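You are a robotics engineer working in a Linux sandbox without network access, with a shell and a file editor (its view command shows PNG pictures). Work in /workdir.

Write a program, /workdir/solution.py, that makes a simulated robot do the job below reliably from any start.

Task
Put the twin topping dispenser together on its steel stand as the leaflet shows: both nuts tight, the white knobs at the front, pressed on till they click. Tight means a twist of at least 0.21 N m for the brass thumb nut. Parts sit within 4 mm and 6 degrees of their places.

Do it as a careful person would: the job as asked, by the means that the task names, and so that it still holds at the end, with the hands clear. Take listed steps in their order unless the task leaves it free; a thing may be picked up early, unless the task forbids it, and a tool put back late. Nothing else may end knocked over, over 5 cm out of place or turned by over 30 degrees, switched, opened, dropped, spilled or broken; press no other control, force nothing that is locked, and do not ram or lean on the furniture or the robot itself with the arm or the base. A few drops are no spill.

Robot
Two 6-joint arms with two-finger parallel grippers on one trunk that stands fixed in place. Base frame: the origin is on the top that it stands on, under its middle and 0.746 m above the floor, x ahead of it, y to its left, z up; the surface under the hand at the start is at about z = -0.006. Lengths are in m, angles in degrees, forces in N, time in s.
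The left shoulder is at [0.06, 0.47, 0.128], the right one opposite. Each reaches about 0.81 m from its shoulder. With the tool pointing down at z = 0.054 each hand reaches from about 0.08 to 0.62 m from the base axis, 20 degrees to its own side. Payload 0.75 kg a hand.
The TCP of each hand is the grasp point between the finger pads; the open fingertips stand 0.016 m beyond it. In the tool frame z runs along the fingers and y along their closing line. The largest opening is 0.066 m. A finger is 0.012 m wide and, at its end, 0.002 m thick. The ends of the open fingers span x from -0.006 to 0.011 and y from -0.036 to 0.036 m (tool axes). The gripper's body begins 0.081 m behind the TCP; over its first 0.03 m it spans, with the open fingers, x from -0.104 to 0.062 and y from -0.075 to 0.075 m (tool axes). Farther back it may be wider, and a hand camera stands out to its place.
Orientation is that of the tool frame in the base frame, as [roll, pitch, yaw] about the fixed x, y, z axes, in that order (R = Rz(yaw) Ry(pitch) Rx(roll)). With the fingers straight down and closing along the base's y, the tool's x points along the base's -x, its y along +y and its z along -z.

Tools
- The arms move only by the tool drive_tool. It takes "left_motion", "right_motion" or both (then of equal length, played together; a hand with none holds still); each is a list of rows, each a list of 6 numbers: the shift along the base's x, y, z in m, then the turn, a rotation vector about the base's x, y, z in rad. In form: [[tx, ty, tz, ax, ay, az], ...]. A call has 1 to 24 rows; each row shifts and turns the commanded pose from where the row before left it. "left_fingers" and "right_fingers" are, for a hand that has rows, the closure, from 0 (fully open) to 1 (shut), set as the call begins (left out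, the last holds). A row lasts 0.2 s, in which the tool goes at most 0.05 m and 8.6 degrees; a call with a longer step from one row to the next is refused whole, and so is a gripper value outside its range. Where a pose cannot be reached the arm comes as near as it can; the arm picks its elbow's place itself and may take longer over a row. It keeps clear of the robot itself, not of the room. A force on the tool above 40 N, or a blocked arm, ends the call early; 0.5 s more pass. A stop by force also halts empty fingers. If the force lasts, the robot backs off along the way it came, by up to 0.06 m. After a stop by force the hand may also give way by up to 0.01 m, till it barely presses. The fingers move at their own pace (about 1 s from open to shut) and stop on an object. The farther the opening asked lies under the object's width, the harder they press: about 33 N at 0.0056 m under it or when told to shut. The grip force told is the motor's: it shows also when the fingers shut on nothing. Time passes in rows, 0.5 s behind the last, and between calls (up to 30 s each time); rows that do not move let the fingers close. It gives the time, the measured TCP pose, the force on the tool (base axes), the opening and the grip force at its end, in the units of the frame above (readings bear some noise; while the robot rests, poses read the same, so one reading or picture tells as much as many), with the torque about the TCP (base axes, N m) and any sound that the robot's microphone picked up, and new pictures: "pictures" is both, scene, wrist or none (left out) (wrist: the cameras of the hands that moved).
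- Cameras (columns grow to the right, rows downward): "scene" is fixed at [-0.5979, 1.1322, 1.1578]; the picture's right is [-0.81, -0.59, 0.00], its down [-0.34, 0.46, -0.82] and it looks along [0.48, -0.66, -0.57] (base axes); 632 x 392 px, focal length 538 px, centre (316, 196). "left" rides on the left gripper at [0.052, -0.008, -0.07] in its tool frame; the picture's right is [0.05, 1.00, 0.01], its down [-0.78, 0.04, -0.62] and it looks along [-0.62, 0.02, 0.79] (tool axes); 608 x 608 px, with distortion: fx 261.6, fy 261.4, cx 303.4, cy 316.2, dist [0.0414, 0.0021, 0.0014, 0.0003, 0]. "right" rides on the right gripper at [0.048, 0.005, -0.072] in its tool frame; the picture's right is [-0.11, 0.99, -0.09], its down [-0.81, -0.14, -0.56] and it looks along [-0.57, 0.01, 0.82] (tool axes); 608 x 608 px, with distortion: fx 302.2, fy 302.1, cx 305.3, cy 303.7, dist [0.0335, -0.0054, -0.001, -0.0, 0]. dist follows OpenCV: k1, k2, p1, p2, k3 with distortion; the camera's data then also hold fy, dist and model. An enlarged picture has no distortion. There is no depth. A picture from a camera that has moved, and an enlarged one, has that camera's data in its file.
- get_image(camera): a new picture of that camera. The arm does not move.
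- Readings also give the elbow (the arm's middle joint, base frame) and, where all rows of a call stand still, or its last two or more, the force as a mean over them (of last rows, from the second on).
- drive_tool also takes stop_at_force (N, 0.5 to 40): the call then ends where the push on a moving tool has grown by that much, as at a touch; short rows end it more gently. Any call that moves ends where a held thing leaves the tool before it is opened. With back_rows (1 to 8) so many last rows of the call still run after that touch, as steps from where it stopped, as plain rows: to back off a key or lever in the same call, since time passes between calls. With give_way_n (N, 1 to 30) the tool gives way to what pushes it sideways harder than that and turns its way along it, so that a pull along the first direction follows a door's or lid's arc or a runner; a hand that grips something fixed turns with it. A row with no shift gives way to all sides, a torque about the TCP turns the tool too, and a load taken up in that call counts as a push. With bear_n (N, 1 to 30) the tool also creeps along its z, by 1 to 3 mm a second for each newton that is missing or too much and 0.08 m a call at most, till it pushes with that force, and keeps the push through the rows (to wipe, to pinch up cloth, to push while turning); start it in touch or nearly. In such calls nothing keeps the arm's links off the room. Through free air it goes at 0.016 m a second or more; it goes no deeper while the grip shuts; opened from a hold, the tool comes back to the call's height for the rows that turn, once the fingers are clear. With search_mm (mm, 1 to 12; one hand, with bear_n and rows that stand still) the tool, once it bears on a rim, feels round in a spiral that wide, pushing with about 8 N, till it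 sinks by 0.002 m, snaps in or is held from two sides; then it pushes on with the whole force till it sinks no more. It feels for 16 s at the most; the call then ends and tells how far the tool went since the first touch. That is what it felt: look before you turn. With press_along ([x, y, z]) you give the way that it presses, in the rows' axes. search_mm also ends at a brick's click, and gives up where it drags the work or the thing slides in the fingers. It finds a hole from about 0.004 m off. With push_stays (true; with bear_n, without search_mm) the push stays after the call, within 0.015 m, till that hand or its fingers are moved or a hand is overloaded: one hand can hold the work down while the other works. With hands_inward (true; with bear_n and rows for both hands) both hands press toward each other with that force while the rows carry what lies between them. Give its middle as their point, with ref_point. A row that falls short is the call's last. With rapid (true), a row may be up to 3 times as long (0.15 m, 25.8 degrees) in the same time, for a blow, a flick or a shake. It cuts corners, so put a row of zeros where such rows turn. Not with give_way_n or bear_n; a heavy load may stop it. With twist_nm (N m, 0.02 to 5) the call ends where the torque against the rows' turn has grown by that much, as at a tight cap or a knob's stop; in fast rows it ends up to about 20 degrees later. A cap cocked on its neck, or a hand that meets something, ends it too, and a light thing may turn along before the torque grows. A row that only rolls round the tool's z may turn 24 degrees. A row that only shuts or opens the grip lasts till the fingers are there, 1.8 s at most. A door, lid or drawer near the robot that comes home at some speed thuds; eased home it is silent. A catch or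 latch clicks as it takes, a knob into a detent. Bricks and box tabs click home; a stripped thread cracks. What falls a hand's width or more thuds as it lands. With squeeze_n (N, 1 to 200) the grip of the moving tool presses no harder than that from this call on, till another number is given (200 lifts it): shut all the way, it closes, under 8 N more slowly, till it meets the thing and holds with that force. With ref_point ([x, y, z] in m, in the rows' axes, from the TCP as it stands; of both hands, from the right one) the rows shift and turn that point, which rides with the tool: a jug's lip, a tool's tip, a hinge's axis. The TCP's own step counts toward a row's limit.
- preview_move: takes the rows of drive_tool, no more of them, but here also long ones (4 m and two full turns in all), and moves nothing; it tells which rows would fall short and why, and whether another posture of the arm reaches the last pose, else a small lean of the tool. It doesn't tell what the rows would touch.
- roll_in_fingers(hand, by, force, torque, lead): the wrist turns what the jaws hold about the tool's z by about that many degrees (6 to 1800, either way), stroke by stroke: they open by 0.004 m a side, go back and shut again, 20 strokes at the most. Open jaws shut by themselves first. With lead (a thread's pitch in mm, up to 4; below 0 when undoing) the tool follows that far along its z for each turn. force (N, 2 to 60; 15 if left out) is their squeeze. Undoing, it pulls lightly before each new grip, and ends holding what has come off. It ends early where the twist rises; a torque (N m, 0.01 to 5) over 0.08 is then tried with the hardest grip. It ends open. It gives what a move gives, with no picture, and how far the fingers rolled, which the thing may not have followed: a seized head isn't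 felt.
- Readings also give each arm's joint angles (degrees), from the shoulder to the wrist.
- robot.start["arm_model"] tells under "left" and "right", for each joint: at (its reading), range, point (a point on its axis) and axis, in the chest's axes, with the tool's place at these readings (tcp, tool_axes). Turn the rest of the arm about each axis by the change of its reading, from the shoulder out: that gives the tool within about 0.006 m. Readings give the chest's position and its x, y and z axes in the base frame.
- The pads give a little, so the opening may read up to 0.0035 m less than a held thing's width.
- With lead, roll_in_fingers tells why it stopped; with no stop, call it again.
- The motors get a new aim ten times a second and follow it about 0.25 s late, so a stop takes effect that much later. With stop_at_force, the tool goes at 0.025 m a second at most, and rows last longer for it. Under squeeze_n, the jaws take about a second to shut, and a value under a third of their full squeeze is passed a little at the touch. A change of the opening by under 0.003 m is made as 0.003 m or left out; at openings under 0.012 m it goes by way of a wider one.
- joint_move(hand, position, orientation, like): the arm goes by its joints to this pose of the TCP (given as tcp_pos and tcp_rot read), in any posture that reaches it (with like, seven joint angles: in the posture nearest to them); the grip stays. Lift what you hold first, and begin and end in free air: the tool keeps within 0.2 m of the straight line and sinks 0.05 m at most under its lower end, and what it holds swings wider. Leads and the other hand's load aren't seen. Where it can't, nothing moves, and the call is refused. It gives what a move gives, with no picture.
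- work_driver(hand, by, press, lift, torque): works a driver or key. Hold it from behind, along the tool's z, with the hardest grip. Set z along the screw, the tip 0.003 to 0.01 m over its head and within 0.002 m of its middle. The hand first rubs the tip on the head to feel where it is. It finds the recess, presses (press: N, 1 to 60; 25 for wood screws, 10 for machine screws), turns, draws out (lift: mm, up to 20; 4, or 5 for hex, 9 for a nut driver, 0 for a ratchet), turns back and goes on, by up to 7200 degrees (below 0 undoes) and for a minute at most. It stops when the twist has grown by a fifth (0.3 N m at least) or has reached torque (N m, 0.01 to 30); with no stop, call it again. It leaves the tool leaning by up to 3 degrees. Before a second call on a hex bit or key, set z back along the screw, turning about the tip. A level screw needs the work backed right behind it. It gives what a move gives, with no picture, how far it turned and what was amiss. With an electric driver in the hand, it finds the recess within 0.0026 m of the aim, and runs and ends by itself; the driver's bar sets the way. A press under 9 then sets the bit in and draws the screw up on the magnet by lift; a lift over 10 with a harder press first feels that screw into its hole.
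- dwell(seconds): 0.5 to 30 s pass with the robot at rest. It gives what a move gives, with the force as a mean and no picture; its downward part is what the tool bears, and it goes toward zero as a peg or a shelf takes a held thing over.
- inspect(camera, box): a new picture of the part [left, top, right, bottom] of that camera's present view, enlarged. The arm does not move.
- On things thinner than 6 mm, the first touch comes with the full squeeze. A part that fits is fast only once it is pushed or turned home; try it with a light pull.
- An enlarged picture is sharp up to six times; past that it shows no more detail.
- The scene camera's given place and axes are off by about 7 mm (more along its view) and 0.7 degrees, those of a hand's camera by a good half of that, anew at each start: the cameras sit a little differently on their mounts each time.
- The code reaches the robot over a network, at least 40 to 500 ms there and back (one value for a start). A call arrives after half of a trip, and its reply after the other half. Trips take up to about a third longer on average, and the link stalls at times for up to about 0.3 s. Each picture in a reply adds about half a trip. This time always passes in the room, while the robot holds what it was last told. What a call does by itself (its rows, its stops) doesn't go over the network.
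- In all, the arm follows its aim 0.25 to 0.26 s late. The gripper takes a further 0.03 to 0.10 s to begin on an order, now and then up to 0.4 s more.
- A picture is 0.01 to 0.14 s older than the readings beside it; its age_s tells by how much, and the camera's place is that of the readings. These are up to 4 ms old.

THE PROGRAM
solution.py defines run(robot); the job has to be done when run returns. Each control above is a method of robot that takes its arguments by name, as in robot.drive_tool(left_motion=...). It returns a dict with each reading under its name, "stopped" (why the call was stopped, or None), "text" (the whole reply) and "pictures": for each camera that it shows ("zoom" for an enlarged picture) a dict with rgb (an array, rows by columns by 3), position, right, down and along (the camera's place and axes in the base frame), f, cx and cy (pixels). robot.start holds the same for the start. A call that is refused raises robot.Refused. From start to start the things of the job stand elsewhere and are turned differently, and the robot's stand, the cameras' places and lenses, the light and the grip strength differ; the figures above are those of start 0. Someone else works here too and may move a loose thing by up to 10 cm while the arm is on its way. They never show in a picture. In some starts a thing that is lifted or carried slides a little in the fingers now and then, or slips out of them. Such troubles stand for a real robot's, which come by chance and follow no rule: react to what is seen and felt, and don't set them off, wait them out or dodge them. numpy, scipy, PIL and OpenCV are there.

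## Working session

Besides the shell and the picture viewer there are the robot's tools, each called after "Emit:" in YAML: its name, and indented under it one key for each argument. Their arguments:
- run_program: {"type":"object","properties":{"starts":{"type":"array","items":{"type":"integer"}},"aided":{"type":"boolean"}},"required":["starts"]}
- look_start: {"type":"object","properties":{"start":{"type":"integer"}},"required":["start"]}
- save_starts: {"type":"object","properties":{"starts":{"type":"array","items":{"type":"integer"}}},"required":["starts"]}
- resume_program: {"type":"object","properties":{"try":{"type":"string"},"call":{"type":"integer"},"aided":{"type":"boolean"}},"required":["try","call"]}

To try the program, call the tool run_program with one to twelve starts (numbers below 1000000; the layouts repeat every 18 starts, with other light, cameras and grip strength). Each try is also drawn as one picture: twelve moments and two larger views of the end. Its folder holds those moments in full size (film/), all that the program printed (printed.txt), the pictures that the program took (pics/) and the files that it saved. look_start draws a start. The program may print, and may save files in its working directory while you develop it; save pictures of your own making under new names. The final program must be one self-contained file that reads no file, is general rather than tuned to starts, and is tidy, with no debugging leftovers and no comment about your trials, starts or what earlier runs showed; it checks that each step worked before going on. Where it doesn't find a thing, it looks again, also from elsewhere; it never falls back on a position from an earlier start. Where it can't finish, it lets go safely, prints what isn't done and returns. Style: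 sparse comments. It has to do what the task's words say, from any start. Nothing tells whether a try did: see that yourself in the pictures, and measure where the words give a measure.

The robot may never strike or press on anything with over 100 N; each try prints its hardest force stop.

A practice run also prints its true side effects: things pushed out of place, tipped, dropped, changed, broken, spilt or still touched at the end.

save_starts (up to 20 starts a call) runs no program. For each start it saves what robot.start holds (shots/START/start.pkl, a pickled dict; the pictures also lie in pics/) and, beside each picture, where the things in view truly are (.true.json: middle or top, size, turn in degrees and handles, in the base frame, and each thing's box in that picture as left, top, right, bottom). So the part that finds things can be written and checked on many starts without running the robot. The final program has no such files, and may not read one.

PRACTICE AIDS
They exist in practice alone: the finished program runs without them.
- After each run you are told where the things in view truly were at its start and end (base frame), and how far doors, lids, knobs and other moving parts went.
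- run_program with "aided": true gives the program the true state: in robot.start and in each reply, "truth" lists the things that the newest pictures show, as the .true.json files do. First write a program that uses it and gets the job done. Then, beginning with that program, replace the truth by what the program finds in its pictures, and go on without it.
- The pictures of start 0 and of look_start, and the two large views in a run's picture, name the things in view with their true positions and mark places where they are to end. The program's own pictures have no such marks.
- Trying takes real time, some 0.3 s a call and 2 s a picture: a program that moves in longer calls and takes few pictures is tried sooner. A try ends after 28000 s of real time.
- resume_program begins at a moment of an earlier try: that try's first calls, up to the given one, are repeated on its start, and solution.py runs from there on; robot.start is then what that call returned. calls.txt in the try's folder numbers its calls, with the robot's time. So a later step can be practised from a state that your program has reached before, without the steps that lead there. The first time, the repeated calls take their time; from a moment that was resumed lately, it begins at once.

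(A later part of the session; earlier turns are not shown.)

```bash
cd /workdir && cat src/10_geom.py src/20_views.py
```

```text
"""Assembles the twin topping dispenser: dish, bridge, nuts, chutes, wheels, hoppers, knobs, lids."""
import itertools

import cv2
import numpy as np
from scipy.spatial import ConvexHull
from scipy.spatial.transform import Rotation

MM = 1e-3
DEG = np.pi / 180


class Failed(Exception):
    """A step did not work."""


# ---------------------------------------------------------------- poses

def shift(x=0.0, y=0.0, z=0.0):
    T = np.eye(4)
    T[:3, 3] = x, y, z
    return T


def turn(x=0.0, y=0.0, z=0.0):
    T = np.eye(4)
    T[:3, :3] = cv2.Rodrigues(np.array([x, y, z], float))[0]
    return T


def inv(T):
    out = np.eye(4)
    out[:3, :3] = T[:3, :3].T
    out[:3, 3] = -T[:3, 3] @ T[:3, :3]
    return out


def apply(T, points):
    return np.asarray(points) @ T[:3, :3].T + T[:3, 3]


def between(A, B):
    """Shift and rotation vector that lead from pose A to pose B."""
    return np.r_[B[:3, 3] - A[:3, 3], Rotation.from_matrix(B[:3, :3] @ A[:3, :3].T).as_rotvec()]


def stepped(T, step):
    out = turn(*step[3:6]) @ T
    out[:3, 3] = T[:3, 3] + step[:3]
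    return out


def apart(A, B):
    step = between(A, B)
    return norm(step[:3]), norm(step[3:])


def heading(T):
    return np.arctan2(T[1, 0], T[0, 0])


def norm(v):
    return np.sqrt(np.sum(np.square(v), axis=-1))


def unit(v):
    return v / np.maximum(norm(v), 1e-12)[..., None]


DOWN = turn(y=np.pi)


# ---------------------------------------------------------------- arm model

UPPER_ARM = np.array([0.0595, 0.0, 0.3])
FOREARM = 0.3
WRIST_TO_TCP = 0.1997
JOINT_LOW = np.array([-168, -98, 20, -168, 12, -168]) * DEG
JOINT_HIGH = np.array([168, 67, 170, 168, 122, 168]) * DEG
# spread of the joint offsets, of the camera's pose on its bracket and of the pose of the arm's foot
ERROR_SPREAD = np.r_[np.array([0.7, 0.7, 0.7, 2, 2, 4]) * DEG, np.repeat([4 * MM, 0.3 * DEG, 2 * MM, 0.2 * DEG], 3)]


def read_pose(reply, side):
    T = shift(*reply[side + "_tcp_pos"])
    T[:3, :3] = Rotation.from_euler("xyz", reply[side + "_tcp_rot"], degrees=True).as_matrix()
    return T


def camera_pose(picture):
    T = shift(*picture["position"])
    u, _, v = np.linalg.svd(np.array([picture["right"], picture["down"], picture["along"]]).T)
    T[:3, :3] = u @ v
    return T


class Chain:
    """Kinematics of one arm, with the errors of its joint readings and of its camera's place."""

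    def __init__(self, side, start):
        self.side = side
        model = start["arm_model"][side]
        self.shoulder = np.add(model["point"][1], start["chest position"])
        self.out = np.sign(self.shoulder[1])
        mirrored = np.sign(model["axis"][0][2])
        self.signs = np.array([mirrored, 1, 1, mirrored, 1, mirrored])
        self.bracket = inv(read_pose(start, side)) @ camera_pose(start["pictures"][side])
        self.set_errors(np.zeros(18))

    def set_errors(self, errors):
        self.errors, self.offsets = errors, errors[:6]
        self.mount = stepped(self.bracket, errors[6:12])
        self.foot = stepped(shift(*self.shoulder), errors[12:]) @ shift(*-self.shoulder)

    def actual(self, q):
        """Where the tool truly is at these joint readings."""
        return self.foot @ self.forward(q + self.offsets)

    def readings(self, T):
        """The joint readings at which the tool truly has this pose."""
        return self.inverse(inv(self.foot) @ T) - self.offsets

    def frames(self, q):
        upper = shift(*self.shoulder) @ turn(z=q[0]) @ turn(y=q[1])
        fore = upper @ shift(*UPPER_ARM) @ turn(y=q[2])
        wrist = fore @ shift(z=FOREARM) @ turn(z=q[3])
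        return upper, fore, wrist, wrist @ turn(y=q[4]) @ turn(z=q[5]) @ shift(z=WRIST_TO_TCP)

    def forward(self, q):
        return self.frames(q)[3]

    def jacobian(self, q, point):
        upper, fore, wrist, tool = (T[:3] for T in self.frames(q))
        axes = np.array([[0, 0, 1], upper[:, 1], fore[:, 1], fore[:, 2], wrist[:, 1], tool[:, 2]])
        pivots = np.array([upper[:, 3]] * 2 + [fore[:, 3]] + [wrist[:, 3]] * 3)
        return np.r_[np.cross(axes, point - pivots).T, axes.T]

    def inverse(self, T):
        """Joint angles for a tool pose; the arm is stretched toward a pose that is too far."""
        w = T[:3, 3] - T[:3, 2] * WRIST_TO_TCP - self.shoulder
        length, kink = norm(UPPER_ARM), np.arctan2(UPPER_ARM[0], UPPER_ARM[2])
        bend = np.arccos(np.clip((w @ w - length ** 2 - FOREARM ** 2) / (2 * length * FOREARM), -1, 1))
        q0 = np.arctan2(w[1], w[0])
        q1 = (np.arctan2(np.hypot(w[0], w[1]), w[2]) - kink
              - np.arctan2(FOREARM * np.sin(bend), length + FOREARM * np.cos(bend)))
        M = (turn(z=q0) @ turn(y=q1 + bend + kink))[:3, :3].T @ T[:3, :3]
        return np.array([q0, q1, bend + kink, np.arctan2(M[1, 2], M[0, 2]),
                         np.arccos(np.clip(M[2, 2], -1, 1)), np.arctan2(M[2, 1], -M[2, 0])])

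    def leeway(self, T):
        """How far the nearest joint is from the end of its range; below zero the pose is out of reach."""
        q = self.readings(T)
        return min((q - JOINT_LOW).min(), (JOINT_HIGH - q).min())
# ---------------------------------------------------------------- pictures and self-calibration

TOP_X, TOP_Y = (-0.10, 0.76), (-0.64, 0.64)
CELL = 2 * MM


class View:
    """A hand camera's picture, with the state of both arms when it was taken."""

    def __init__(self, picture, arm, arms, reply):
        self.rgb = np.ascontiguousarray(picture["rgb"])
        self.size = np.array(self.rgb.shape[1::-1])
        self.focal = np.array([picture["f"], picture.get("fy", picture["f"])])
        self.centre = np.array([picture["cx"], picture["cy"]]) - 0.5
        self.dist = np.array(picture.get("dist", np.zeros(5)), float)
        self.arm = arm
        self.joints = {a: a.inverse(read_pose(reply, a.side)) for a in arms}
        self.joints[arm] = arm.inverse(camera_pose(picture) @ inv(arm.bracket))
        self.widths = {a: reply[a.side + "_gripper_width"] for a in arms}
        self.tones = blur(32 * np.sqrt(self.rgb.astype(np.float32) + 20), 0.6)
        self.grain = 1.3 * float(np.median(norm(self.tones[::3, 2::3] - self.tones[::3, :-2:3]))) + 0.5
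        self.place()

    def place(self):
        self.tools = {a: a.actual(q) for a, q in self.joints.items()}
        self.pose = self.tools[self.arm] @ self.arm.mount
        self.fingers = robot_mask(self)
        self.links = [body for a in self.joints
                      for body in robot_bodies(a, self.joints[a], self.widths[a])[3 * (a is self.arm):]]

    @property
    def eye(self):
        return self.pose[:3, 3]

    def project(self, points):
        c = (points - self.eye) @ self.pose[:3, :3]
        depth = np.maximum(c[..., 2], 1e-3)
        x, y = c[..., 0] / depth, c[..., 1] / depth
        k1, k2, p1, p2, _ = self.dist
        r2 = np.minimum(x * x + y * y, 4.5)
        gain = 1 + k1 * r2 + k2 * r2 * r2 + np.clip(2 * (p1 * y + p2 * x), -0.1, 0.1)
        return np.stack([x * gain + p2 * r2, y * gain + p1 * r2], -1) * self.focal + self.centre

    def shows(self, pixels, margin=0):
        return ((pixels >= margin) & (pixels <= self.size - 1 - margin)).all(-1)

    def pixel_size(self, point):
        return max((point - self.eye) @ self.pose[:3, 2], 0.02) / self.focal[0]


def sample(image, pixels):
    pixels = np.clip(pixels, -9999, 9999).astype(np.float32)
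    return cv2.remap(image, pixels[..., 0], pixels[..., 1], cv2.INTER_LINEAR, borderMode=cv2.BORDER_REPLICATE)


def blur(image, sigma):
    return cv2.GaussianBlur(image, (0, 0), sigma)


def level_grid(z, cell=CELL, xs=TOP_X, ys=TOP_Y):
    x, y = np.meshgrid(np.arange(*xs, cell), np.arange(*ys, cell), indexing="ij")
    return np.stack([x, y, np.full_like(x, z)], -1)


def top_texture(view, table):
    """The table's faint pattern as seen from above, and where this view shows it."""
    grid = level_grid(table)
    pixels = view.project(grid)
    height, distance = view.eye[2] - table, norm(grid - view.eye)
    grey = np.log(view.rgb.astype(np.float32).mean(2) + 5)
    flat = sample(blur(grey, max(0.3, 0.45 * CELL * view.focal[0] / height)), pixels)
    pattern = blur(flat, 0.8) - blur(flat, 2.5)
    usable = view.shows(pixels, 2) & (sample(view.fingers, pixels) == 0)
    usable &= (np.abs(pattern) < 0.06) & (height > 0.4 * distance) & (distance < 0.7)
    usable = cv2.erode(usable.astype(np.float32), np.ones((5, 5)))
    return pattern * usable, usable


def vertex_offset(before, peak, after):
    return 0.5 * (before - after) / np.minimum(before - 2 * peak + after, -1e-9)


def texture_matches(views, table, reach):
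    """Pairs of rays from two views that meet at the same spot of the table."""
    half, stride = 11, 16
    textures = [top_texture(v, table) for v in views]
    cover = np.array([cv2.blur(usable, (2 * half + 1,) * 2)[::stride, ::stride] for _, usable in textures])
    grid, wide, matches = level_grid(table), half + reach, []
    for a, b in itertools.product(range(3, cover.shape[1] - 3), range(3, cover.shape[2] - 3)):
        row, col = a * stride, b * stride
        for i, j in itertools.combinations(np.flatnonzero(cover[:, a, b] > 0.85), 2):
            patch = textures[i][0][row - half:row + half + 1, col - half:col + half + 1]
            field = textures[j][0][row - wide:row + wide + 1, col - wide:col + wide + 1]
            fit = cv2.matchTemplate(field, patch, cv2.TM_CCOEFF_NORMED)
            _, best, _, (u, v) = cv2.minMaxLoc(fit)
            if 0.66 < best < 0.9999 and 0 < min(u, v) and max(u, v) < 2 * reach:
                move = [v - reach + vertex_offset(*fit[v - 1:v + 2, u]), u - reach + vertex_offset(*fit[v, u - 1:u + 2]), 0]
                matches.append(np.r_[i, j, apply(inv(views[i].pose), grid[row, col]),
                                     apply(inv(views[j].pose), grid[row, col] + CELL * np.array(move))])
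    return np.array(matches).reshape(-1, 8)


def calibration_step(views, arms, table, matches, scatter):
    poses = np.array([v.pose for v in views])
    effect = np.zeros((len(views), 6, 37))
    for i, v in enumerate(views):
        first = 18 * arms.index(v.arm)
        effect[i, :, first:first + 6] = v.arm.jacobian(v.joints[v.arm] + v.arm.offsets, v.eye)
        effect[i, :, first + 6:first + 12] = np.kron(np.eye(2), v.tools[v.arm][:3, :3])
        effect[i, :, first + 12:first + 18] = np.eye(6)
        effect[i, :3, first + 15:first + 18] = np.cross(np.eye(3), v.eye - v.arm.shoulder).T
    effect[:, 2, 36] = -1
    gap, slope = 0, 0
    for k, sign in enumerate((1, -1)):
        i = matches[:, k].astype(int)
        ray = np.einsum("nab,nb->na", poses[i, :3, :3], matches[:, 2 + 3 * k:5 + 3 * k])
        ray *= ((table - poses[i, 2, 3]) / ray[:, 2])[:, None]
        slide = np.concatenate([np.tile(np.eye(2), (len(i), 1, 1)), -(ray[:, :2] / ray[:, 2:])[..., None]], 2)
        gap = gap + sign * (poses[i, :2, 3] + ray[:, :2])
        slope = slope + sign * np.concatenate([slide, np.cross(ray[:, None], slide)], 2) @ effect[i]
    weight = np.repeat(1 / (1 + (norm(gap) / scatter) ** 2) ** 2, 2) / max(scatter, 2 * MM) ** 2
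    slope = slope.reshape(-1, 37)
    stiffness = np.r_[ERROR_SPREAD, ERROR_SPREAD, 0.02] ** -2
    state = np.r_[arms[0].errors, arms[1].errors, table]
    state -= np.linalg.solve(slope.T * weight @ slope + np.diag(stiffness),
                             slope.T @ (weight * gap.ravel()) + stiffness * state)
    arms[0].set_errors(state[:18])
    arms[1].set_errors(state[18:36])
    for v in views:
        v.place()
    return state[36], int((norm(gap) < MM).sum())


def calibrate(views, arms, table=0.0):
    """Finds the arms' errors and the table's height from the table's pattern; also counts the spots that agree."""
    agreeing = 0
    for reach, scatters in ((30, (60, 30, 15, 8, 4, 2)), (12, (10, 4, 2, 1)), (3, (1, 1))):
        matches = texture_matches(views, table, reach)
        for scatter in scatters if len(matches) else ():
            table, agreeing = calibration_step(views, arms, table, matches, scatter * MM)
    return table, agreeing
```

```bash
cd /workdir && cat src/30_shapes.py src/35_robot.py src/40_fit.py
```

```text
# ---------------------------------------------------------------- shapes

class Solid:
    """A convex body between two rings of corners, given in mm."""

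    def __init__(self, low, high, clear=False):
        self.rings = np.array([low, high], float) * MM
        self.clear = clear

    def moved(self, T):
        return Solid(*apply(T, self.rings) / MM, self.clear)

    def planes(self):
        """Outward planes: the sides, then the two ends."""
        low, high = self.rings
        normals = np.r_[np.cross(np.roll(high, -1, 0) - low, high - np.roll(low, -1, 0)),
                        np.cross(self.rings, np.roll(self.rings, -1, 1)).sum(1)]
        normals /= norm(normals)[:, None]
        corners = self.rings.reshape(-1, 3)
        normals *= np.sign(np.sum(normals * (np.r_[low, self.rings[:, 0]] - corners.mean(0)), 1))[:, None]
        return np.c_[normals, -(corners @ normals.T).max(0)]

    def edges(self):
        """Start, end and the normals of the two faces of each edge."""
        low, high = self.rings
        normals = self.planes()[:, :3]
        sides = normals[:-2]
        ends = [(ring, np.roll(ring, -1, 0), sides, np.tile(n, (len(ring), 1))) for ring, n in zip(self.rings, normals[-2:])]
        return np.concatenate([np.stack(e, 1) for e in ends + [(low, high, sides, np.roll(sides, 1, 0))]])


def span(extent):
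    return extent if np.ndim(extent) else (-extent, extent)


def rectangle(x, y, z):
    (x0, x1), (y0, y1) = span(x), span(y)
    return [(x0, y0, z), (x1, y0, z), (x1, y1, z), (x0, y1, z)]


def rounded(x, y, z, radius):
    return [(sx * (x - radius) + radius * np.cos(a), sy * (y - radius) + radius * np.sin(a), z)
            for k, (sx, sy) in enumerate(((1, 1), (-1, 1), (-1, -1), (1, -1)))
            for a in (k + np.linspace(0, 1, 5)) * np.pi / 2]


def circle(radius, z, y=0.0):
    return [(radius * np.cos(a), y + radius * np.sin(a), z) for a in np.arange(24) * np.pi / 12]


def box(x, y, z, clear=False):
    return Solid(*(rectangle(x, y, end) for end in span(z)), clear)


def rod(radius, z, y=0.0):
    return Solid(*(circle(radius, end, y) for end in span(z)))


def hole(radius, z, facing, y=0.0, T=np.eye(4)):
    """The rim of a round hole in a face, as edges."""
    ring = apply(T, np.array(circle(radius, z, y)) * MM)
    normal = np.tile(T[:3, 2] * facing, (len(ring), 1))
    return np.stack([ring, np.roll(ring, -1, 0), normal, normal], 1)


def paired(*solids):
    return list(solids) + [s.moved(turn(z=np.pi)) for s in solids]


class Shape:
    """A union of solids, with points along the edges that a camera can see."""

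    def __init__(self, solids, holes=(), scale=1.0, spacing=1.5 * MM):
        self.solids = [Solid(*s.rings * scale / MM, s.clear) for s in solids]
        planes = [s.planes() for s in self.solids]
        self.planes = np.concatenate(planes)
        self.starts = np.cumsum([0] + [len(p) for p in planes[:-1]])
        self.opaque = np.array([not s.clear for s in solids])
        self.corners = np.concatenate([s.rings.reshape(-1, 3) for s in self.solids])
        self.low, self.high = self.corners.min(0), self.corners.max(0)
        self.middle = (self.low + self.high) / 2
        self.radius = norm(self.corners - self.middle).max()
        self.edges = np.concatenate([s.edges() for s in self.solids] + [h * [[scale], [scale], [1], [1]] for h in holes])
        counts = np.ceil(norm(self.edges[:, 1] - self.edges[:, 0]) / spacing).astype(int)
        which = np.repeat(np.arange(len(counts)), counts)
        share = np.concatenate([(np.arange(n) + 0.5) / n for n in counts])
        a, b, n1, n2 = self.edges[which].transpose(1, 0, 2)
        points = a + (b - a) * share[:, None]
        bend = np.sum(n1 * n2, 1)
        beside = [self.depth(points + 0.12 * MM * d) < 0 for d in (unit(n1 - n2) + n1 / 4, unit(n2 - n1) + n2 / 4, unit(n1 + n2))]
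        filled = np.sum(beside, 0)
        real = np.where(bend > 0.9, ~beside[2], (filled == 0) | (filled == 2))
        self.which, self.share = which[real], share[real]
        self.points, self.tangents = points[real], unit(b - a)[real]
        self.normals = np.stack([n1, n2])[:, real]
        self.smooth = ((bend > 0.9) & (bend < 0.9999))[real]
        self.lengths = (norm(b - a) / counts[which])[real]

    def depth(self, points):
        """Roughly the distance of points from the shape; below zero inside it."""
        heights = points @ self.planes[:, :3].T + self.planes[:, 3]
        return np.maximum.reduceat(heights, self.starts, axis=1).min(1)

    def hides(self, eye, points):
        """For each point and solid, whether the solid lies on the line of sight."""
        far = points @ self.planes[:, :3].T + self.planes[:, 3] + 0.08 * MM
        near = self.planes[:, :3] @ eye + self.planes[:, 3] + 0.08 * MM
        fall = near - far
        crossing = near / np.where(np.abs(fall) < 1e-12, 1e-12, fall)
        enters = np.maximum.reduceat(np.where(fall >= 0, crossing, 0), self.starts, axis=1)
        leaves = np.minimum.reduceat(np.where(fall < 0, crossing, 1), self.starts, axis=1)
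        return np.maximum(enters, 0) < np.minimum(leaves, 1)

    def facing(self, eye):
        front = np.sum(self.normals * (eye - self.points), 2) > 0
        return np.flatnonzero(np.where(self.smooth, front[0] != front[1], front.any(0)))
FINGER = Shape([Solid(rectangle((-4, 4), (0, 2), 16), rectangle((-20, 31), (0, 18), -48)),
                box((-22, 31), (0, 20), (-82, -48))])
PALM = Shape([box((-24, 28), 76, (-114, -80)), box((25, 66), 18, (-102, -76)), box(24, 28, (-215, -114)),
              box((-106, -20), 26, (-148, -100))])
LINK = Shape([box(28, 32, (-30, 325))])


def robot_bodies(arm, joints, width):
    """Shapes and poses of the fingers, the palm, the forearm and the upper arm."""
    upper, fore, _, tool = (arm.foot @ T for T in arm.frames(joints + arm.offsets))
    return hand_bodies(tool, width) + [(LINK, fore), (LINK, upper)]


def hand_bodies(tool, width):
    return [(FINGER, tool @ shift(y=width / 2)), (FINGER, tool @ np.diag([1, -1, 1, 1]) @ shift(y=width / 2)), (PALM, tool)]


def robot_mask(view):
    """Where the camera's own fingers fill its picture."""
    mask = np.zeros(view.rgb.shape[:2], np.uint8)
    for shape, pose in hand_bodies(view.tools[view.arm], view.widths[view.arm])[:2]:
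        points = apply(pose, shape.points)
        pixels = view.project(points[(points - view.eye) @ view.pose[:3, 2] > 0.01])
        cv2.fillConvexPoly(mask, cv2.convexHull(pixels.astype(np.int32)), 1)
    grow = 2 * int(0.014 * view.focal[0]) + 1
    return cv2.dilate(mask, np.ones((grow, grow), np.uint8))
# ---------------------------------------------------------------- fitting shapes to edges

class Body:
    """A shape with a pose: in the base frame or, while an arm holds it, in that arm's tool frame."""

    def __init__(self, kind, shape, pose):
        self.kind, self.shape, self.pose = kind, shape, pose
        self.holder = None

    def frame(self, view):
        return view.tools[self.holder] if self.holder else np.eye(4)

    def pose_in(self, view):
        return self.frame(view) @ self.pose


def hidden(view, points, blockers):
    """Which points lie behind one of the (shape, pose) pairs."""
    out = np.zeros(len(points), bool)
    rays = points - view.eye
    for shape, pose in blockers:
        middle = apply(pose, shape.middle) - view.eye
        nearest = np.clip(rays @ middle / np.sum(rays * rays, 1), 0, 1)[:, None] * rays
        near = np.flatnonzero(~out & (norm(nearest - middle) < shape.radius))
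        if len(near):
            back = inv(pose)
            out[near] = shape.hides(apply(back, view.eye), apply(back, points[near])).any(1)
    return out


class Outline:
    """The edge points of a body that a view shows, and the picture's edges beside each."""

    def __init__(self, view, body, others=(), gap=3.5):
        self.view, self.body = view, body
        shape, pose = body.shape, body.pose_in(view)
        eye = apply(inv(pose), view.eye)
        index = shape.facing(eye)
        points = apply(pose, shape.points[index])
        pixels = view.project(points)
        along = view.project(apply(pose, shape.points[index] + shape.tangents[index] * 1e-4)) - pixels
        run = np.cumsum(norm(along) * shape.lengths[index] / 1e-4) // gap
        keep = np.flatnonzero((np.diff(run, prepend=-1) > 0) & view.shows(pixels, 5))
        if len(keep):
            keep = keep[sample(view.fingers, pixels[None, keep])[0] == 0]
            keep = keep[~shape.hides(eye, shape.points[index[keep]]).any(1)]
            blockers = [(b.shape, b.pose_in(view)) for b in others if b is not body] + view.links
            keep = keep[~hidden(view, points[keep], blockers)]
        self.index, self.pixels, self.along = index[keep], pixels[keep], unit(along[keep])
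        self.across = self.along[:, ::-1] * [1, -1]
        self.pixel_size = view.pixel_size(apply(pose, shape.middle))

    def __len__(self):
        return len(self.index)

    def search(self, reach):
        """Finds the edges within so many pixels: their offsets across the outline, and their clearness from 0 to 1."""
        steps = np.arange(-reach - 2, reach + 3)
        spots = (self.pixels[:, None, None] + self.along[:, None, None] * np.arange(-2.4, 3, 1.6)[:, None, None]
                 + self.across[:, None, None] * steps[:, None])
        strips = sample(self.view.tones, spots.reshape(len(self), -1, 2)).reshape(len(self), 4, -1, 3).mean(1)
        slope = norm(strips[:, 2:] - strips[:, :-2])
        before, here, after = slope[:, :-2], slope[:, 1:-1], slope[:, 2:]
        strongest = cv2.dilate(slope, np.ones((1, 7)))[:, 1:-1]
        peak = (here > before) & (here >= after) & (here > 0.3 * strongest)
        strength = np.maximum(here - self.view.grain, 0) * peak
        self.clearness = strength / (strength + 2 * self.view.grain + 4)
        self.offsets = steps[2:-2] + np.clip(vertex_offset(before, here, after), -0.5, 0.5)
        return self

    def points(self):
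        return apply(self.body.pose_in(self.view), self.body.shape.points[self.index])

    def misses(self, tolerance):
        """Each point's distance to its likeliest edge, in pixels, and that edge's weight."""
        moved = np.sum((self.view.project(self.points()) - self.pixels) * self.across, 1)
        gaps = self.offsets - moved[:, None]
        likely = self.clearness * np.exp(-0.5 * (gaps / tolerance) ** 2)
        best = np.arange(len(self)), likely.argmax(1)
        return gaps[best], likely[best]

    def gradients(self):
        points = self.points()
        moved = self.view.project(points[:, None] + np.eye(3) * 1e-5) - self.view.project(points)[:, None]
        return np.sum(moved * self.across[:, None], 2) / 1e-5
```

```bash
cd /workdir && cat dev/shapefit.py dev/params.json dev/data0.py dev/x_fric.py dev/x_fric2.py dev/mont.py dev/ed.py dev/plot.py
```

```text
from core import *
import json,os,sys
from types import SimpleNamespace as NS
AX=turn(y=np.pi/2)
def stand(p):
    return [box(p.x,p.y,(0,p.t))]+paired(box((p.rx0,p.rx1),p.ry,(p.t,p.rz)),box(p.sx,(p.sy0,p.sy1),(p.t,p.rz)),rod(p.r,(p.t,p.h),p.py),rod(p.r2,(p.h,p.h2),p.py),Solid(circle(p.r2,p.h2,p.py),circle(p.r3,p.h3,p.py))),[]
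def bridge(p):
    z=(0,p.t)
    return [box(p.wx,p.wy0,z)]+paired(box((p.wx,p.x),p.y,z),box(p.wx,(p.wy1,p.y),z)),[hole(p.r,zz,f,y) for y in (-p.py,p.py) for zz,f in ((0,-1),(p.t,1))]
def shell(a,b,c,d,clear=False):
    R=np.array([a,b,c,d],float); return [Solid(R[:,i-1],R[:,i],clear) for i in range(R.shape[1])]
def dish(p):
    return [Solid(rounded(p.x0-p.w,p.y0-p.w,0,p.r-p.w),rounded(p.x0-p.w,p.y0-p.w,p.f,p.r-p.w))]+shell(rounded(p.x0,p.y0,0,p.r),rounded(p.x,p.y,p.h,p.r),rounded(p.x-p.w,p.y-p.w,p.h,p.r-p.w),rounded(p.x0-p.w,p.y0-p.w,0,p.r-p.w)),[]
def chute(p):
    X=(p.x-p.w,p.x); yi=p.y-p.w
    return paired(box(p.x,(yi,p.y),(p.z0,p.h)),box(X,(p.n,yi),(p.z0,p.h)),box(X,(-yi,-p.n),(p.z0,p.h)),box(X,p.n,(p.z0,p.zn)),
      box(X[0],(p.sy-p.sw,yi),(p.z0,p.z1)),box((p.sx-p.sw,X[0]),p.sy-p.sw,(p.z0,p.z1)),box(p.sx,(p.sy-p.sw,p.sy),(0,p.z0)),box((p.sx-p.sw,p.sx),p.sy-p.sw,(0,p.z0))),[]
def wheel(p):
    s=[rod(p.r,(-p.a+p.c,p.b)),Solid(circle(p.r2,-p.a),circle(p.r,-p.a+p.c)),rod(p.hub,p.l)]+[box(p.t,p.R,p.l).moved(turn(z=k*np.pi/3)) for k in range(3)]
    return [x.moved(AX) for x in s],[]
def nut(p):
    return [rod(p.R,(p.c,p.h-p.c)),Solid(circle(p.R,p.h-p.c),circle(p.R-p.c,p.h)),Solid(circle(p.R,p.c),circle(p.R-p.c,0))],[hole(p.r,p.h,1),hole(p.r,0,-1)]
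def knob(p):
    return [rod(p.R,(-p.l+p.c,p.l)).moved(AX),Solid(circle(p.R-p.c,-p.l),circle(p.R,-p.l+p.c)).moved(AX)],[hole(p.r,p.l,1,T=AX)]
def lid(p):
    return [box(p.px,p.py,(0,p.z0)),box(p.x,p.y,(p.z0,p.z1)),box(p.hx,p.hy,(p.z1,p.h))],[]
def hopper(p):
    X=(p.x-p.w,p.x); yi=p.y-p.w; R=rectangle
    s=paired(box(p.x,(yi,p.y),(p.z0,p.z1)),box(X,(p.n,yi),(p.z0,p.z1)),box(X,(-yi,-p.n),(p.z0,p.z1)),box(X,p.n,(p.zn,p.z1)),
      box(p.tx,(p.ty0,p.ty1),(0,p.tz)),box((p.ux0,p.ux1),(p.uy0,p.uy1),(0,p.tz)),box((p.ux0,p.ux1),(-p.uy1,-p.uy0),(0,p.tz)))
    s+=shell(R(p.x,p.y,p.z1),R(p.X,p.Y,p.z2),R(p.X-p.W,p.Y-p.W,p.z2),R(p.x-p.W,p.y-p.W,p.z1),True)
    s+=paired(box(p.X,(p.Y-p.W,p.Y),(p.z2,p.h),True),box((p.X-p.W,p.X),p.Y-p.W,(p.z2,p.h),True))
    return s,[]
P0=dict(stand=dict(x=60,y=140,t=10,rx0=29.5,rx1=33.5,ry=68,rz=13,sx=22.4,sy0=86.5,sy1=90.5,r=7,h=100,py=125,r2=4,h2=124,r3=3,h3=125),
 bridge=dict(x=28,y=140,t=8,wx=15.5,wy0=31.5,wy1=68.5,r=4.7,py=125),
 dish=dict(x=28,y=85,x0=26,y0=83,h=20,w=2,f=2,r=9),
 chute=dict(x=23,y=28,w=3,z0=24,z1=26.5,h=54,zn=46,n=6.8,sx=15,sy=18,sw=3),
 wheel=dict(r=6,r2=4.5,c=2,a=46,b=26,hub=10,l=18,t=1.5,R=22.5),
 nut=dict(R=14.7,c=.8,h=16,r=4.3),knob=dict(R=16.6,l=13,c=1.2,r=7),
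 lid=dict(px=44,py=24,z0=8,z1=12,x=49,y=29,hx=18,hy=6,h=28),
 hopper=dict(x=23,y=28,w=3,z0=10,z1=36,n=7,zn=15.5,tx=20,ty0=28.5,ty1=31.5,tz=18,ux0=23.5,ux1=26.5,uy0=11,uy1=25,X=48,Y=28,W=3,z2=66,h=125))
F='/workdir/dev/params.json'
P=json.load(open(F)) if os.path.exists(F) else {}
P={k:{**P0[k],**{a:b for a,b in P.get(k,{}).items() if a in P0[k]}} for k in P0}
def mk(k,s,p=None): return Shape(*globals()[k](NS(**(p or P[k]))),scale=s,spacing=.8e-3)
def draw(v,bodies,others=(),size=608,rot=True,crop=True):
    im=(255*(v.rgb[...,::-1]/255.)**.7).astype(np.uint8); px=np.concatenate([Outline(v,b,others,gap=2.5).pixels for b in bodies])
    if crop and len(px): c=(px.min(0)+px.max(0))/2; r=np.ptp(px,axis=0).max()*.55+8
    else: c=v.size/2; r=v.size[0]/2
    k=size/(2*r)*(-1 if rot else 1); im=cv2.warpAffine(im,np.array([[k,0,size/2-k*c[0]],[0,k,size/2-k*c[1]]]),(size,size),flags=cv2.INTER_CUBIC)
    for p in (px-c)*k+size/2: cv2.circle(im,tuple((p*16).astype(int)),10,(0,0,255),-1,cv2.LINE_AA,4)
    return im
def fit_shape(k,bodies,views,others,s,dof,fixed=(),tols=(3,3,2,2,1.4,1.4,1,1,.7,.7,.6,.6,.5,.5,.4,.4,.3,.3,.25,.25)):
    p=P[k]; names=[n for n in p if n not in fixed]; n=len(names)
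    for tol in tols:
        sh=mk(k,s); dE=np.array([(mk(k,s,{**p,a:p[a]+.01}).edges-sh.edges)[:,:2]/.01 for a in names])
        for b in bodies: b.shape=sh
        N=n+6*len(bodies); H=np.diag(np.r_[[3. if tol<.65 else 1e9]*n,np.tile(np.where(dof,1e4,1e16),len(bodies))]); g=np.zeros(N); ws=[]
        for v in views:
            for bi,b in enumerate(bodies):
                if hasattr(b,'views') and v not in b.views: continue
                o=Outline(v,b,others)
                if len(o)<40 or o.pixel_size>.9e-3*(1 if sh.radius<.08 else 1.3): continue
                t=max(tol*MM/o.pixel_size,.8); o.search(int(2.5*t)+2); m,w=o.misses(t); G=o.gradients(); X=o.points(); T=b.pose_in(v); Fr=b.frame(v)[:3,:3]
                e=dE[:,sh.which[o.index]]; u=sh.share[o.index][:,None]; dX=(e[:,:,0]*(1-u)+e[:,:,1]*u)@T[:3,:3].T
                J=np.zeros((len(o),N)); J[:,:n]=np.einsum('pnk,nk->np',dX,G); J[:,n+6*bi:n+6*bi+6]=np.c_[G@Fr,np.cross(X-T[:3,3],G)@Fr]
                W=w/t**2; C=G; A=np.linalg.inv(C.T*W@C+np.eye(3)/(.3e-3)**2); B=J.T*W@C
                H+=J.T*W@J-B@A@B.T; g+=J.T@(W*m)-B@A@(C.T@(W*m)); ws.append(w.mean())
                if tol<1: v.pose[:3,3]-=.5*A@(C.T@(W*m))
        d=np.linalg.solve(H,g)
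        for a,x in zip(names,d): p[a]+=x
        for bi,b in enumerate(bodies): b.pose=stepped(b.pose,d[n+6*bi:n+6*bi+6])
    print(k,len(ws),round(np.mean(ws),2),' '.join(f'{a}={p[a]:.2f}' for a in p),[(b.pose[:3,3]*1e3).round(1) for b in bodies])
    json.dump(P,open(F,'w'))
if __name__=='__main__':
    from data0 import *; from plot import grid
    s=1.076; T=json.load(open('/workdir/shots/0/pics/000_scene.true.json'))['things'][:-1]+[dict(name='stand',centre=[.359,-.047],yaw=-85)]; B=[]
    for t in T:
        k=t['name'].split()[-1]; z={'bridge':11.3,'wheel':20.25*s,'knob':23.6}.get(k,0)*MM+TZ
        pose=shift(.0035)@shift(*t['centre'][:2],z)@turn(z=(t['yaw']+90)*DEG)
        if k=='wheel': pose=pose@shift(.0107)
        if k=='knob': pose=pose@turn(z=np.pi*int(os.environ.get('KF',0)))
        B.append(Body(k,mk(k,s),pose))
    ims=[]
    for k in sys.argv[1:]:
        bs=[b for b in B if b.kind==k]
        for v in V+Z: v.pose=v.tools[v.arm]@v.arm.mount
        fit_shape(k,bs,V+Z,B,s,[1,1,k in('bridge','wheel','knob'),0,0,k!='nut'])
        best=sorted([(len(Outline(v,b,B)),i,j) for i,v in enumerate(V+Z) for j,b in enumerate(bs)])[::-1]
        ims+=[draw((V+Z)[i],[bs[j]],B,450) for _,i,j in best[:6:2]]
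    grid(ims,3)
{"stand": {"x": 59.379657114209145, "y": 139.8634104519434, "t": 11.534538681028323, "rx0": 29.664109276717436, "rx1": 33.78957628295883, "ry": 69.89584028047133, "rz": 13.4012241936307, "sx": 23.926989900517345, "sy0": 86.31699147622292, "sy1": 90.73665164360618, "r": 6.9454712428884, "h": 102.5736754800004, "py": 125.23943813246399, "r2": 3.9905413770159233, "h2": 123.78524648499496, "r3": 2.9942531253187554, "h3": 124.43587552629162}, "bridge": {"x": 27.880586273056128, "y": 140.06833808471032, "t": 7.3887848178997135, "wx": 15.515221978151198, "wy0": 31.55077582740329, "wy1": 68.58777523750356, "r": 4.699838402766325, "py": 125.16893252550443}, "dish": {"x": 28.114888121330143, "y": 85.4343460525384, "x0": 26.736108811938998, "y0": 83.57448931578612, "h": 18.026977298731545, "w": 2.031129296030988, "f": 0.03310241540053782, "r": 7.315521941454781}, "chute": {"x": 22.972127871940828, "y": 27.950766077041266, "w": 2.898371523086879, "z0": 23.772053598153715, "z1": 26.29102351436131, "h": 53.200321045217834, "zn": 45.73148601253488, "n": 6.847738402559169, "sx": 15.022249360280194, "sy": 18.04727491076367, "sw": 3.031354739500366}, "wheel": {"r": 6.049243765335445, "r2": 4.677851770111912, "c": 1.4696659299044772, "a": 46.12467761472034, "b": 26.06413830364216, "hub": 9.850229094522962, "l": 17.9503690062252, "t": 1.0130381587103687, "R": 22.45611508719861}, "nut": {"R": 15.017506207895257, "c": 0.9503718052298811, "h": 15.714812723039536, "r": 4.303520705792163}, "knob": {"R": 17.31695044064009, "l": 12.992442553329816, "c": 2.0553024106857696, "r": 7.752980858006856}, "lid": {"px": 43.41896177609436, "py": 23.503566454322836, "z0": 7.684607909100396, "z1": 10.996785652521833, "x": 49.11489012559474, "y": 28.755586465928875, "hx": 18.576638342040212, "hy":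 5.8763784523777405, "h": 26.998827652925804}, "hopper": {"x": 22.908327911882274, "y": 27.957324812678017, "w": 2.925389756221911, "z0": 10.392762071123471, "z1": 35.832834513713074, "n": 6.887032795955769, "zn": 15.545629895899767, "tx": 19.88772650110042, "ty0": 28.07871589762775, "ty1": 31.5109335640579, "tz": 17.874842972725684, "ux0": 23.14429682398487, "ux1": 26.412945020437466, "uy0": 11.125186788242894, "uy1": 24.913121212706823, "X": 48.04405125688274, "Y": 28.043371072277896, "W": 3.0682564596575235, "z2": 65.93710139703992, "h": 124.97641716721954}}from core import *; import pickle,time
np.set_printoptions(suppress=True,linewidth=200,precision=2)
st,log=pickle.load(open('/workdir/runs/003_start0/log.pkl','rb'))
A={h:Chain(h,st) for h in ('left','right')}; arms=list(A.values())
V=[View(r['pictures'][h],A[h],arms,r) for _,r in log for h in A]
Z=[]
for h,t,p,r in pickle.load(open('/workdir/runs/004_start0/log.pkl','rb')):
    if r: last=r
    v=View(p,A[h],arms,last); v.truth=t; Z.append(v)
G=[View(p,A[h],arms,r) for h,p,r in pickle.load(open('/workdir/runs/006_start0/log.pkl','rb'))[2]]
if __name__=='__main__':
    for sl in (V[:16],V[16:32],V[32:48],V[:60]+[v for v in Z if not v.truth]):
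        for a in arms: a.set_errors(np.zeros(18))
        for v in sl: v.place()
        t=time.time(); z,n=calibrate(sl,arms); print(round(z*1e3,2),n,round(time.time()-t,1))
        for a in arms:
            T=shift(.35,a.out*.05,.14)@turn(z=-a.out*1.57)@turn(y=-.3)@DOWN; q=a.inverse(T)
            print(a.errors/np.r_[[DEG]*6,[MM]*3,[DEG]*3,[MM]*3,[DEG]*3],between(T,a.actual(q))/np.r_[[MM]*3,[DEG]*3])
    pickle.dump((z,[a.errors for a in arms]),open('/workdir/dev/cal0.pkl','wb'))
else:
    TZ,E=pickle.load(open('/workdir/dev/cal0.pkl','rb'))
    for a,e in zip(arms,E): a.set_errors(e)
    for v in V+Z+G: v.place()
import pickle
np.set_printoptions(suppress=True,linewidth=200,precision=2)
def hand_pose(x,y,z,yaw,pitch=0,roll=0):
    return shift(x,y,z)@turn(z=yaw*DEG)@turn(y=-pitch*DEG)@turn(x=roll*DEG)@DOWN
def run(robot):
    C={h:Chain(h,robot.start) for h in ('left','right')}; cmd={h:read_pose(robot.start,h) for h in C}; log=[]; pics=[]
    def play(Q):
        rows={h:[] for h in Q}
        for h in Q:
            for q in Q[h]:
                T=C[h].forward(q); rows[h].append(between(cmd[h],T).tolist()); cmd[h]=T
        for i in range(0,len(rows[h]),24):
            r=robot.drive_tool(**{h+'_motion':v[i:i+24] for h,v in rows.items()})
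        return r
    rng=np.random.default_rng(0)
    P={'left':(.33,.16,.19,90,15),'right':(.36,.1,.29,60,35)}
    q={h:C[h].inverse(hand_pose(p[0],p[1]*C[h].out,p[2],-p[3]*C[h].out,p[4])) for h,p in P.items()}
    play({h:np.linspace(C[h].inverse(cmd[h]),q[h],24) for h in C})
    v=np.array([.7,1.7,1.4,.6,.6,.6])*DEG
    for prof in ([1,1,0,0],[1,1,.5,0,0],[1.5,1.5,1,.5,0,0],[1,1,.6,.3,.1,0,0],[1,1,.75,.5,.25,0,0],[1,-.8,.6,-.45,.3,-.2,.1,0,0]):
        E={h:[] for h in C}; D={h:[] for h in C}
        for i in range(11):
            t={h:q[h]+rng.normal(0,.1,6)*DEG for h in C}
            r=play({h:[t[h]-v*u for u in prof] for h in C})
            for h in C: E[h].append(between(cmd[h],read_pose(r,h))/([MM]*3+[DEG]*3)); D[h].append((t[h]-C[h].inverse(read_pose(r,h)))/DEG)
        for h in C: print(prof,h,np.std(E[h][1:],0),np.std(D[h][1:],0),np.mean(D[h][1:],0))
        log.append((E,D))
    pickle.dump(log,open('log.pkl','wb'))
np.set_printoptions(suppress=True,linewidth=200,precision=2)
def run(robot):
    def show(r,tag): print(tag,*[np.array(r[h+k])*s for h in ('left','right') for k,s in (('_tcp_pos',1e3),('_tcp_rot',1))])
    v=np.array([.006,.005,.008,.01,.01,.01])
    rows=[-2*v,0*v,v,.5*v,.3*v,.2*v,0*v]
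    for i in range(8):
        m=[x.tolist() for x in rows]; show(robot.drive_tool(left_motion=m,right_motion=m),'same')
    for i in range(14):
        m=[x.tolist() for x in rows]; m[0][1]+=.0002; show(robot.drive_tool(left_motion=m,right_motion=m),'y+.2')
    for i in range(5):
        m=[[0]*6]; show(robot.drive_tool(left_motion=m,right_motion=m),'zero')
    for i in range(14):
        m=[[0,.0002,0,0,0,0]]; show(robot.drive_tool(left_motion=m,right_motion=m),'step')
import sys, numpy as np
from PIL import Image
import argparse
p=argparse.ArgumentParser(); p.add_argument('files',nargs='+'); p.add_argument('-c',type=int,default=2); p.add_argument('-r',action='store_true'); p.add_argument('-o',default='/tmp/m.png'); p.add_argument('-s',type=float,default=1); p.add_argument('-g',type=float,default=1)
a=p.parse_args()
from PIL import ImageDraw
ims=[]
for f in a.files:
    im=Image.open(f).convert('RGB')
    if a.r: im=im.rotate(180)
    if a.g!=1: im=Image.fromarray((255*(np.asarray(im)/255.)**a.g).astype(np.uint8))
    if a.s!=1: im=im.resize((int(im.width*a.s),int(im.height*a.s)),Image.LANCZOS)
    ImageDraw.Draw(im).text((3,3),f.split('/')[-1],fill=(255,0,255))
    ims.append(im)
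w=max(i.width for i in ims);h=max(i.height for i in ims)
n=len(ims);R=(n+a.c-1)//a.c
o=Image.new('RGB',(w*a.c,h*R))
for k,i in enumerate(ims): o.paste(i,((k%a.c)*w,(k//a.c)*h))
o.save(a.o)
def sub(f,*pairs):
    f='/workdir/'+f; s=open(f).read()
    for a,b in zip(pairs[::2],pairs[1::2]):
        assert s.count(a)>=1,('missing',f,a)
        s=s.replace(a,b)
    open(f,'w').write(s)
import numpy as np,cv2
def scatter(series,w=420,h=220,title='',ylim=None):
    im=np.full((h,w,3),255,np.uint8); X=np.concatenate([s[0] for s in series]);Y=np.concatenate([s[1] for s in series])
    x0,x1=X.min(),X.max(); y0,y1=ylim or (Y.min(),Y.max())
    fy=lambda y:int(h-8-(y-y0)/(y1-y0+1e-9)*(h-24))
    st=10**np.floor(np.log10((y1-y0)/2+1e-9)); st*=1 if (y1-y0)/st<8 else 2 if (y1-y0)/st<14 else 5
    for y in np.arange(np.ceil(y0/st)*st,y1,st): cv2.line(im,(30,fy(y)),(w,fy(y)),(220,220,220)); cv2.putText(im,'%.3g'%round(y,6),(0,fy(y)+4),0,.35,(0,0,0))
    for x,y,c in series:
        for a,b in zip(x,y): cv2.circle(im,(int(32+(a-x0)/(x1-x0+1e-9)*(w-36)),fy(b)),2,c,-1)
    cv2.putText(im,title,(40,12),0,.45,(0,0,0)); return im
def grid(ims,c,f='/tmp/m.png'):
    ims=list(ims)
    while len(ims)%c: ims.append(np.zeros_like(ims[0]))
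    cv2.imwrite(f,np.vstack([np.hstack(ims[j:j+c]) for j in range(0,len(ims),c)]))
```

View /workdir/start0/pics/000_scene.png

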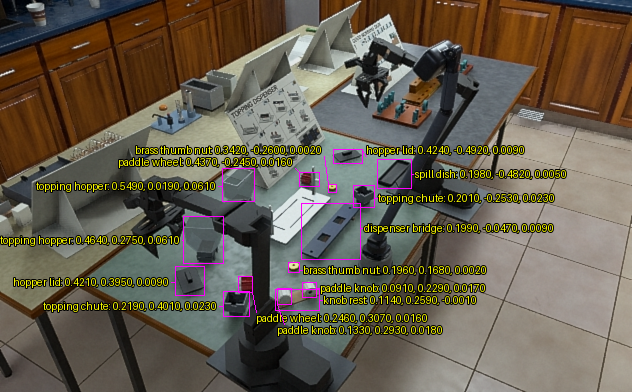

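```bash
cd /workdir && ls runs/* | head -80; ls shots/0 shots/0/pics; cat shots/0/pics/*scene.true.json | head -80; ls pics
```

```text
runs/002_start0:
calls.txt
film
film.png
pics
printed.txt
solution.py

runs/003_start0:
ba.pkl
calls.txt
film
film.png
log.pkl
pics
printed.txt
solution.py

runs/004_start0:
calls.txt
film
film.png
log.pkl
pics
printed.txt
solution.py

runs/005_start0:
calls.txt
film
film.png
pics
printed.txt
solution.py

runs/006_start0:
calls.txt
film
film.png
log.pkl
pics
printed.txt
solution.py

runs/006_start1:
calls.txt
film
film.png
log.pkl
pics
printed.txt
solution.py

runs/007_start0:
calls.txt
film
film.png
log.pkl
pics
printed.txt
solution.py

runs/008_start0:
calls.txt
film
film.png
pics
printed.txt
solution.py
shots/0:
pics
start.pkl

shots/0/pics:
000_left.json
000_left.png
000_left.true.json
000_right.json
000_right.png
000_right.true.json
000_scene.json
000_scene.png
000_scene.true.json
{"time_s": 0.0, "things": [{"name": "spill dish", "centre": [0.198, -0.482, 0.005], "size": [0.183, 0.06, 0.022], "yaw": -87.0, "tilt": 0, "foot_top_z": [-0.006, 0.015], "box": [377, 159, 411, 188]}, {"name": "dispenser bridge", "centre": [0.199, -0.047, 0.009], "size": [0.301, 0.06, 0.009], "yaw": 95.0, "tilt": 0, "foot_top_z": [0.005, 0.014], "box": [301, 203, 360, 259]}, {"name": "topping chute", "centre": [0.219, 0.401, 0.023], "size": [0.06, 0.049, 0.058], "yaw": -151.0, "tilt": 0, "foot_top_z": [-0.006, 0.052], "box": [223, 291, 249, 316]}, {"name": "paddle wheel", "centre": [0.246, 0.307, 0.016], "size": [0.048, 0.044, 0.077], "yaw": -50.0, "tilt": 90, "foot_top_z": [-0.006, 0.037], "box": [238, 276, 252, 292]}, {"name": "topping hopper", "centre": [0.464, 0.275, 0.061], "size": [0.068, 0.103, 0.134], "yaw": -59.0, "tilt": 0, "foot_top_z": [-0.006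, 0.128], "box": [183, 216, 223, 263]}, {"name": "hopper lid", "centre": [0.421, 0.395, 0.009], "size": [0.062, 0.105, 0.03], "yaw": 61.0, "tilt": 0, "foot_top_z": [-0.006, 0.024], "box": [175, 266, 204, 295]}, {"name": "topping chute", "centre": [0.201, -0.253, 0.023], "size": [0.06, 0.049, 0.058], "yaw": 165.0, "tilt": 0, "foot_top_z": [-0.006, 0.052], "box": [353, 185, 374, 207]}, {"name": "paddle wheel", "centre": [0.437, -0.245, 0.016], "size": [0.048, 0.044, 0.077], "yaw": -74.0, "tilt": 90, "foot_top_z": [-0.006, 0.037], "box": [299, 172, 319, 186]}, {"name": "topping hopper", "centre": [0.549, 0.019, 0.061], "size": [0.068, 0.103, 0.134], "yaw": -171.0, "tilt": 0, "foot_top_z": [-0.006, 0.128], "box": [222, 168, 254, 201]}, {"name": "hopper lid", "centre": [0.424, -0.492, 0.009], "size": [0.062, 0.105, 0.03], "yaw": -27.0, "tilt": 0, "foot_top_z": [-0.006, 0.024], "box": [333, 149, 362, 163]}, {"name": "brass thumb nut", "centre": [0.196, 0.168, 0.002], "size": [0.032, 0.032, 0.017], "yaw": -92.0, "tilt": 0, "foot_top_z": [-0.006, 0.011], "box": [288, 262, 299, 272]}, {"name": "paddle knob", "centre": [0.133, 0.293, 0.018], "size": [0.037, 0.037, 0.028], "yaw": -130.0, "tilt": 90, "foot_top_z": [-0.005, 0.04], "box": [277, 288, 291, 304]}, {"name": "brass thumb nut", "centre": [0.342, -0.26, 0.002], "size": [0.032, 0.032, 0.017], "yaw": -88.0, "tilt": 0, "foot_top_z": [-0.006, 0.011], "box": [328, 184, 336, 192]}, {"name": "paddle knob", "centre": [0.091, 0.229, 0.017], "size": [0.037, 0.037, 0.028], "yaw": 55.0, "tilt": 90, "foot_top_z": [-0.005, 0.039], "box": [302, 282, 316, 297]}, {"name": "knob rest", "centre": [0.114, 0.259, -0.001], "size": [0.128, 0.043, 0.01], "yaw": -119.0, "tilt": 0, "foot_top_z": [-0.006, 0.004], "box": [275, 289, 319, 310]}]}
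```

```bash
cd /workdir && ls runs/002_start0/pics runs/004_start0/pics runs/005_start0/pics | grep png | tr '\n' ' '; ls pics; cd dev && python3 shapefit.py 2>&1 | tail -1; cd .. ; python3 dev/mont.py $(ls runs/004_start0/pics/*zoom*.png | awk 'NR%3==0' | head -20) -c 5 -r -s 0.5
```

```text
000_left.png 000_right.png 000_scene.png 001_right.png 002_zoom.png 003_zoom.png 004_zoom.png 005_zoom.png 006_zoom.png 007_zoom.png 008_zoom.png 009_zoom.png 000_left.png 000_right.png 000_scene.png 002_left.png 002_right.png 003_zoom.png 004_zoom.png 005_zoom.png 008_left.png 008_right.png 009_zoom.png 010_zoom.png 012_left.png 012_right.png 015_left.png 015_right.png 017_zoom.png 018_zoom.png 019_zoom.png 021_left.png 021_right.png 022_zoom.png 024_zoom.png 025_zoom.png 026_zoom.png 028_left.png 028_right.png 030_zoom.png 031_zoom.png 032_zoom.png 033_zoom.png 034_zoom.png 036_left.png 036_right.png 038_zoom.png 040_left.png 040_right.png 042_zoom.png 043_zoom.png 045_left.png 045_right.png 046_zoom.png 048_zoom.png 049_zoom.png 050_zoom.png 051_zoom.png 053_left.png 053_right.png 055_zoom.png 056_zoom.png 057_zoom.png 058_zoom.png 059_zoom.png 060_zoom.png 062_left.png 062_right.png 064_zoom.png 065_zoom.png 066_zoom.png 067_zoom.png 000_left.png 000_right.png 000_scene.png ValueError: need at least one array to concatenate
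```

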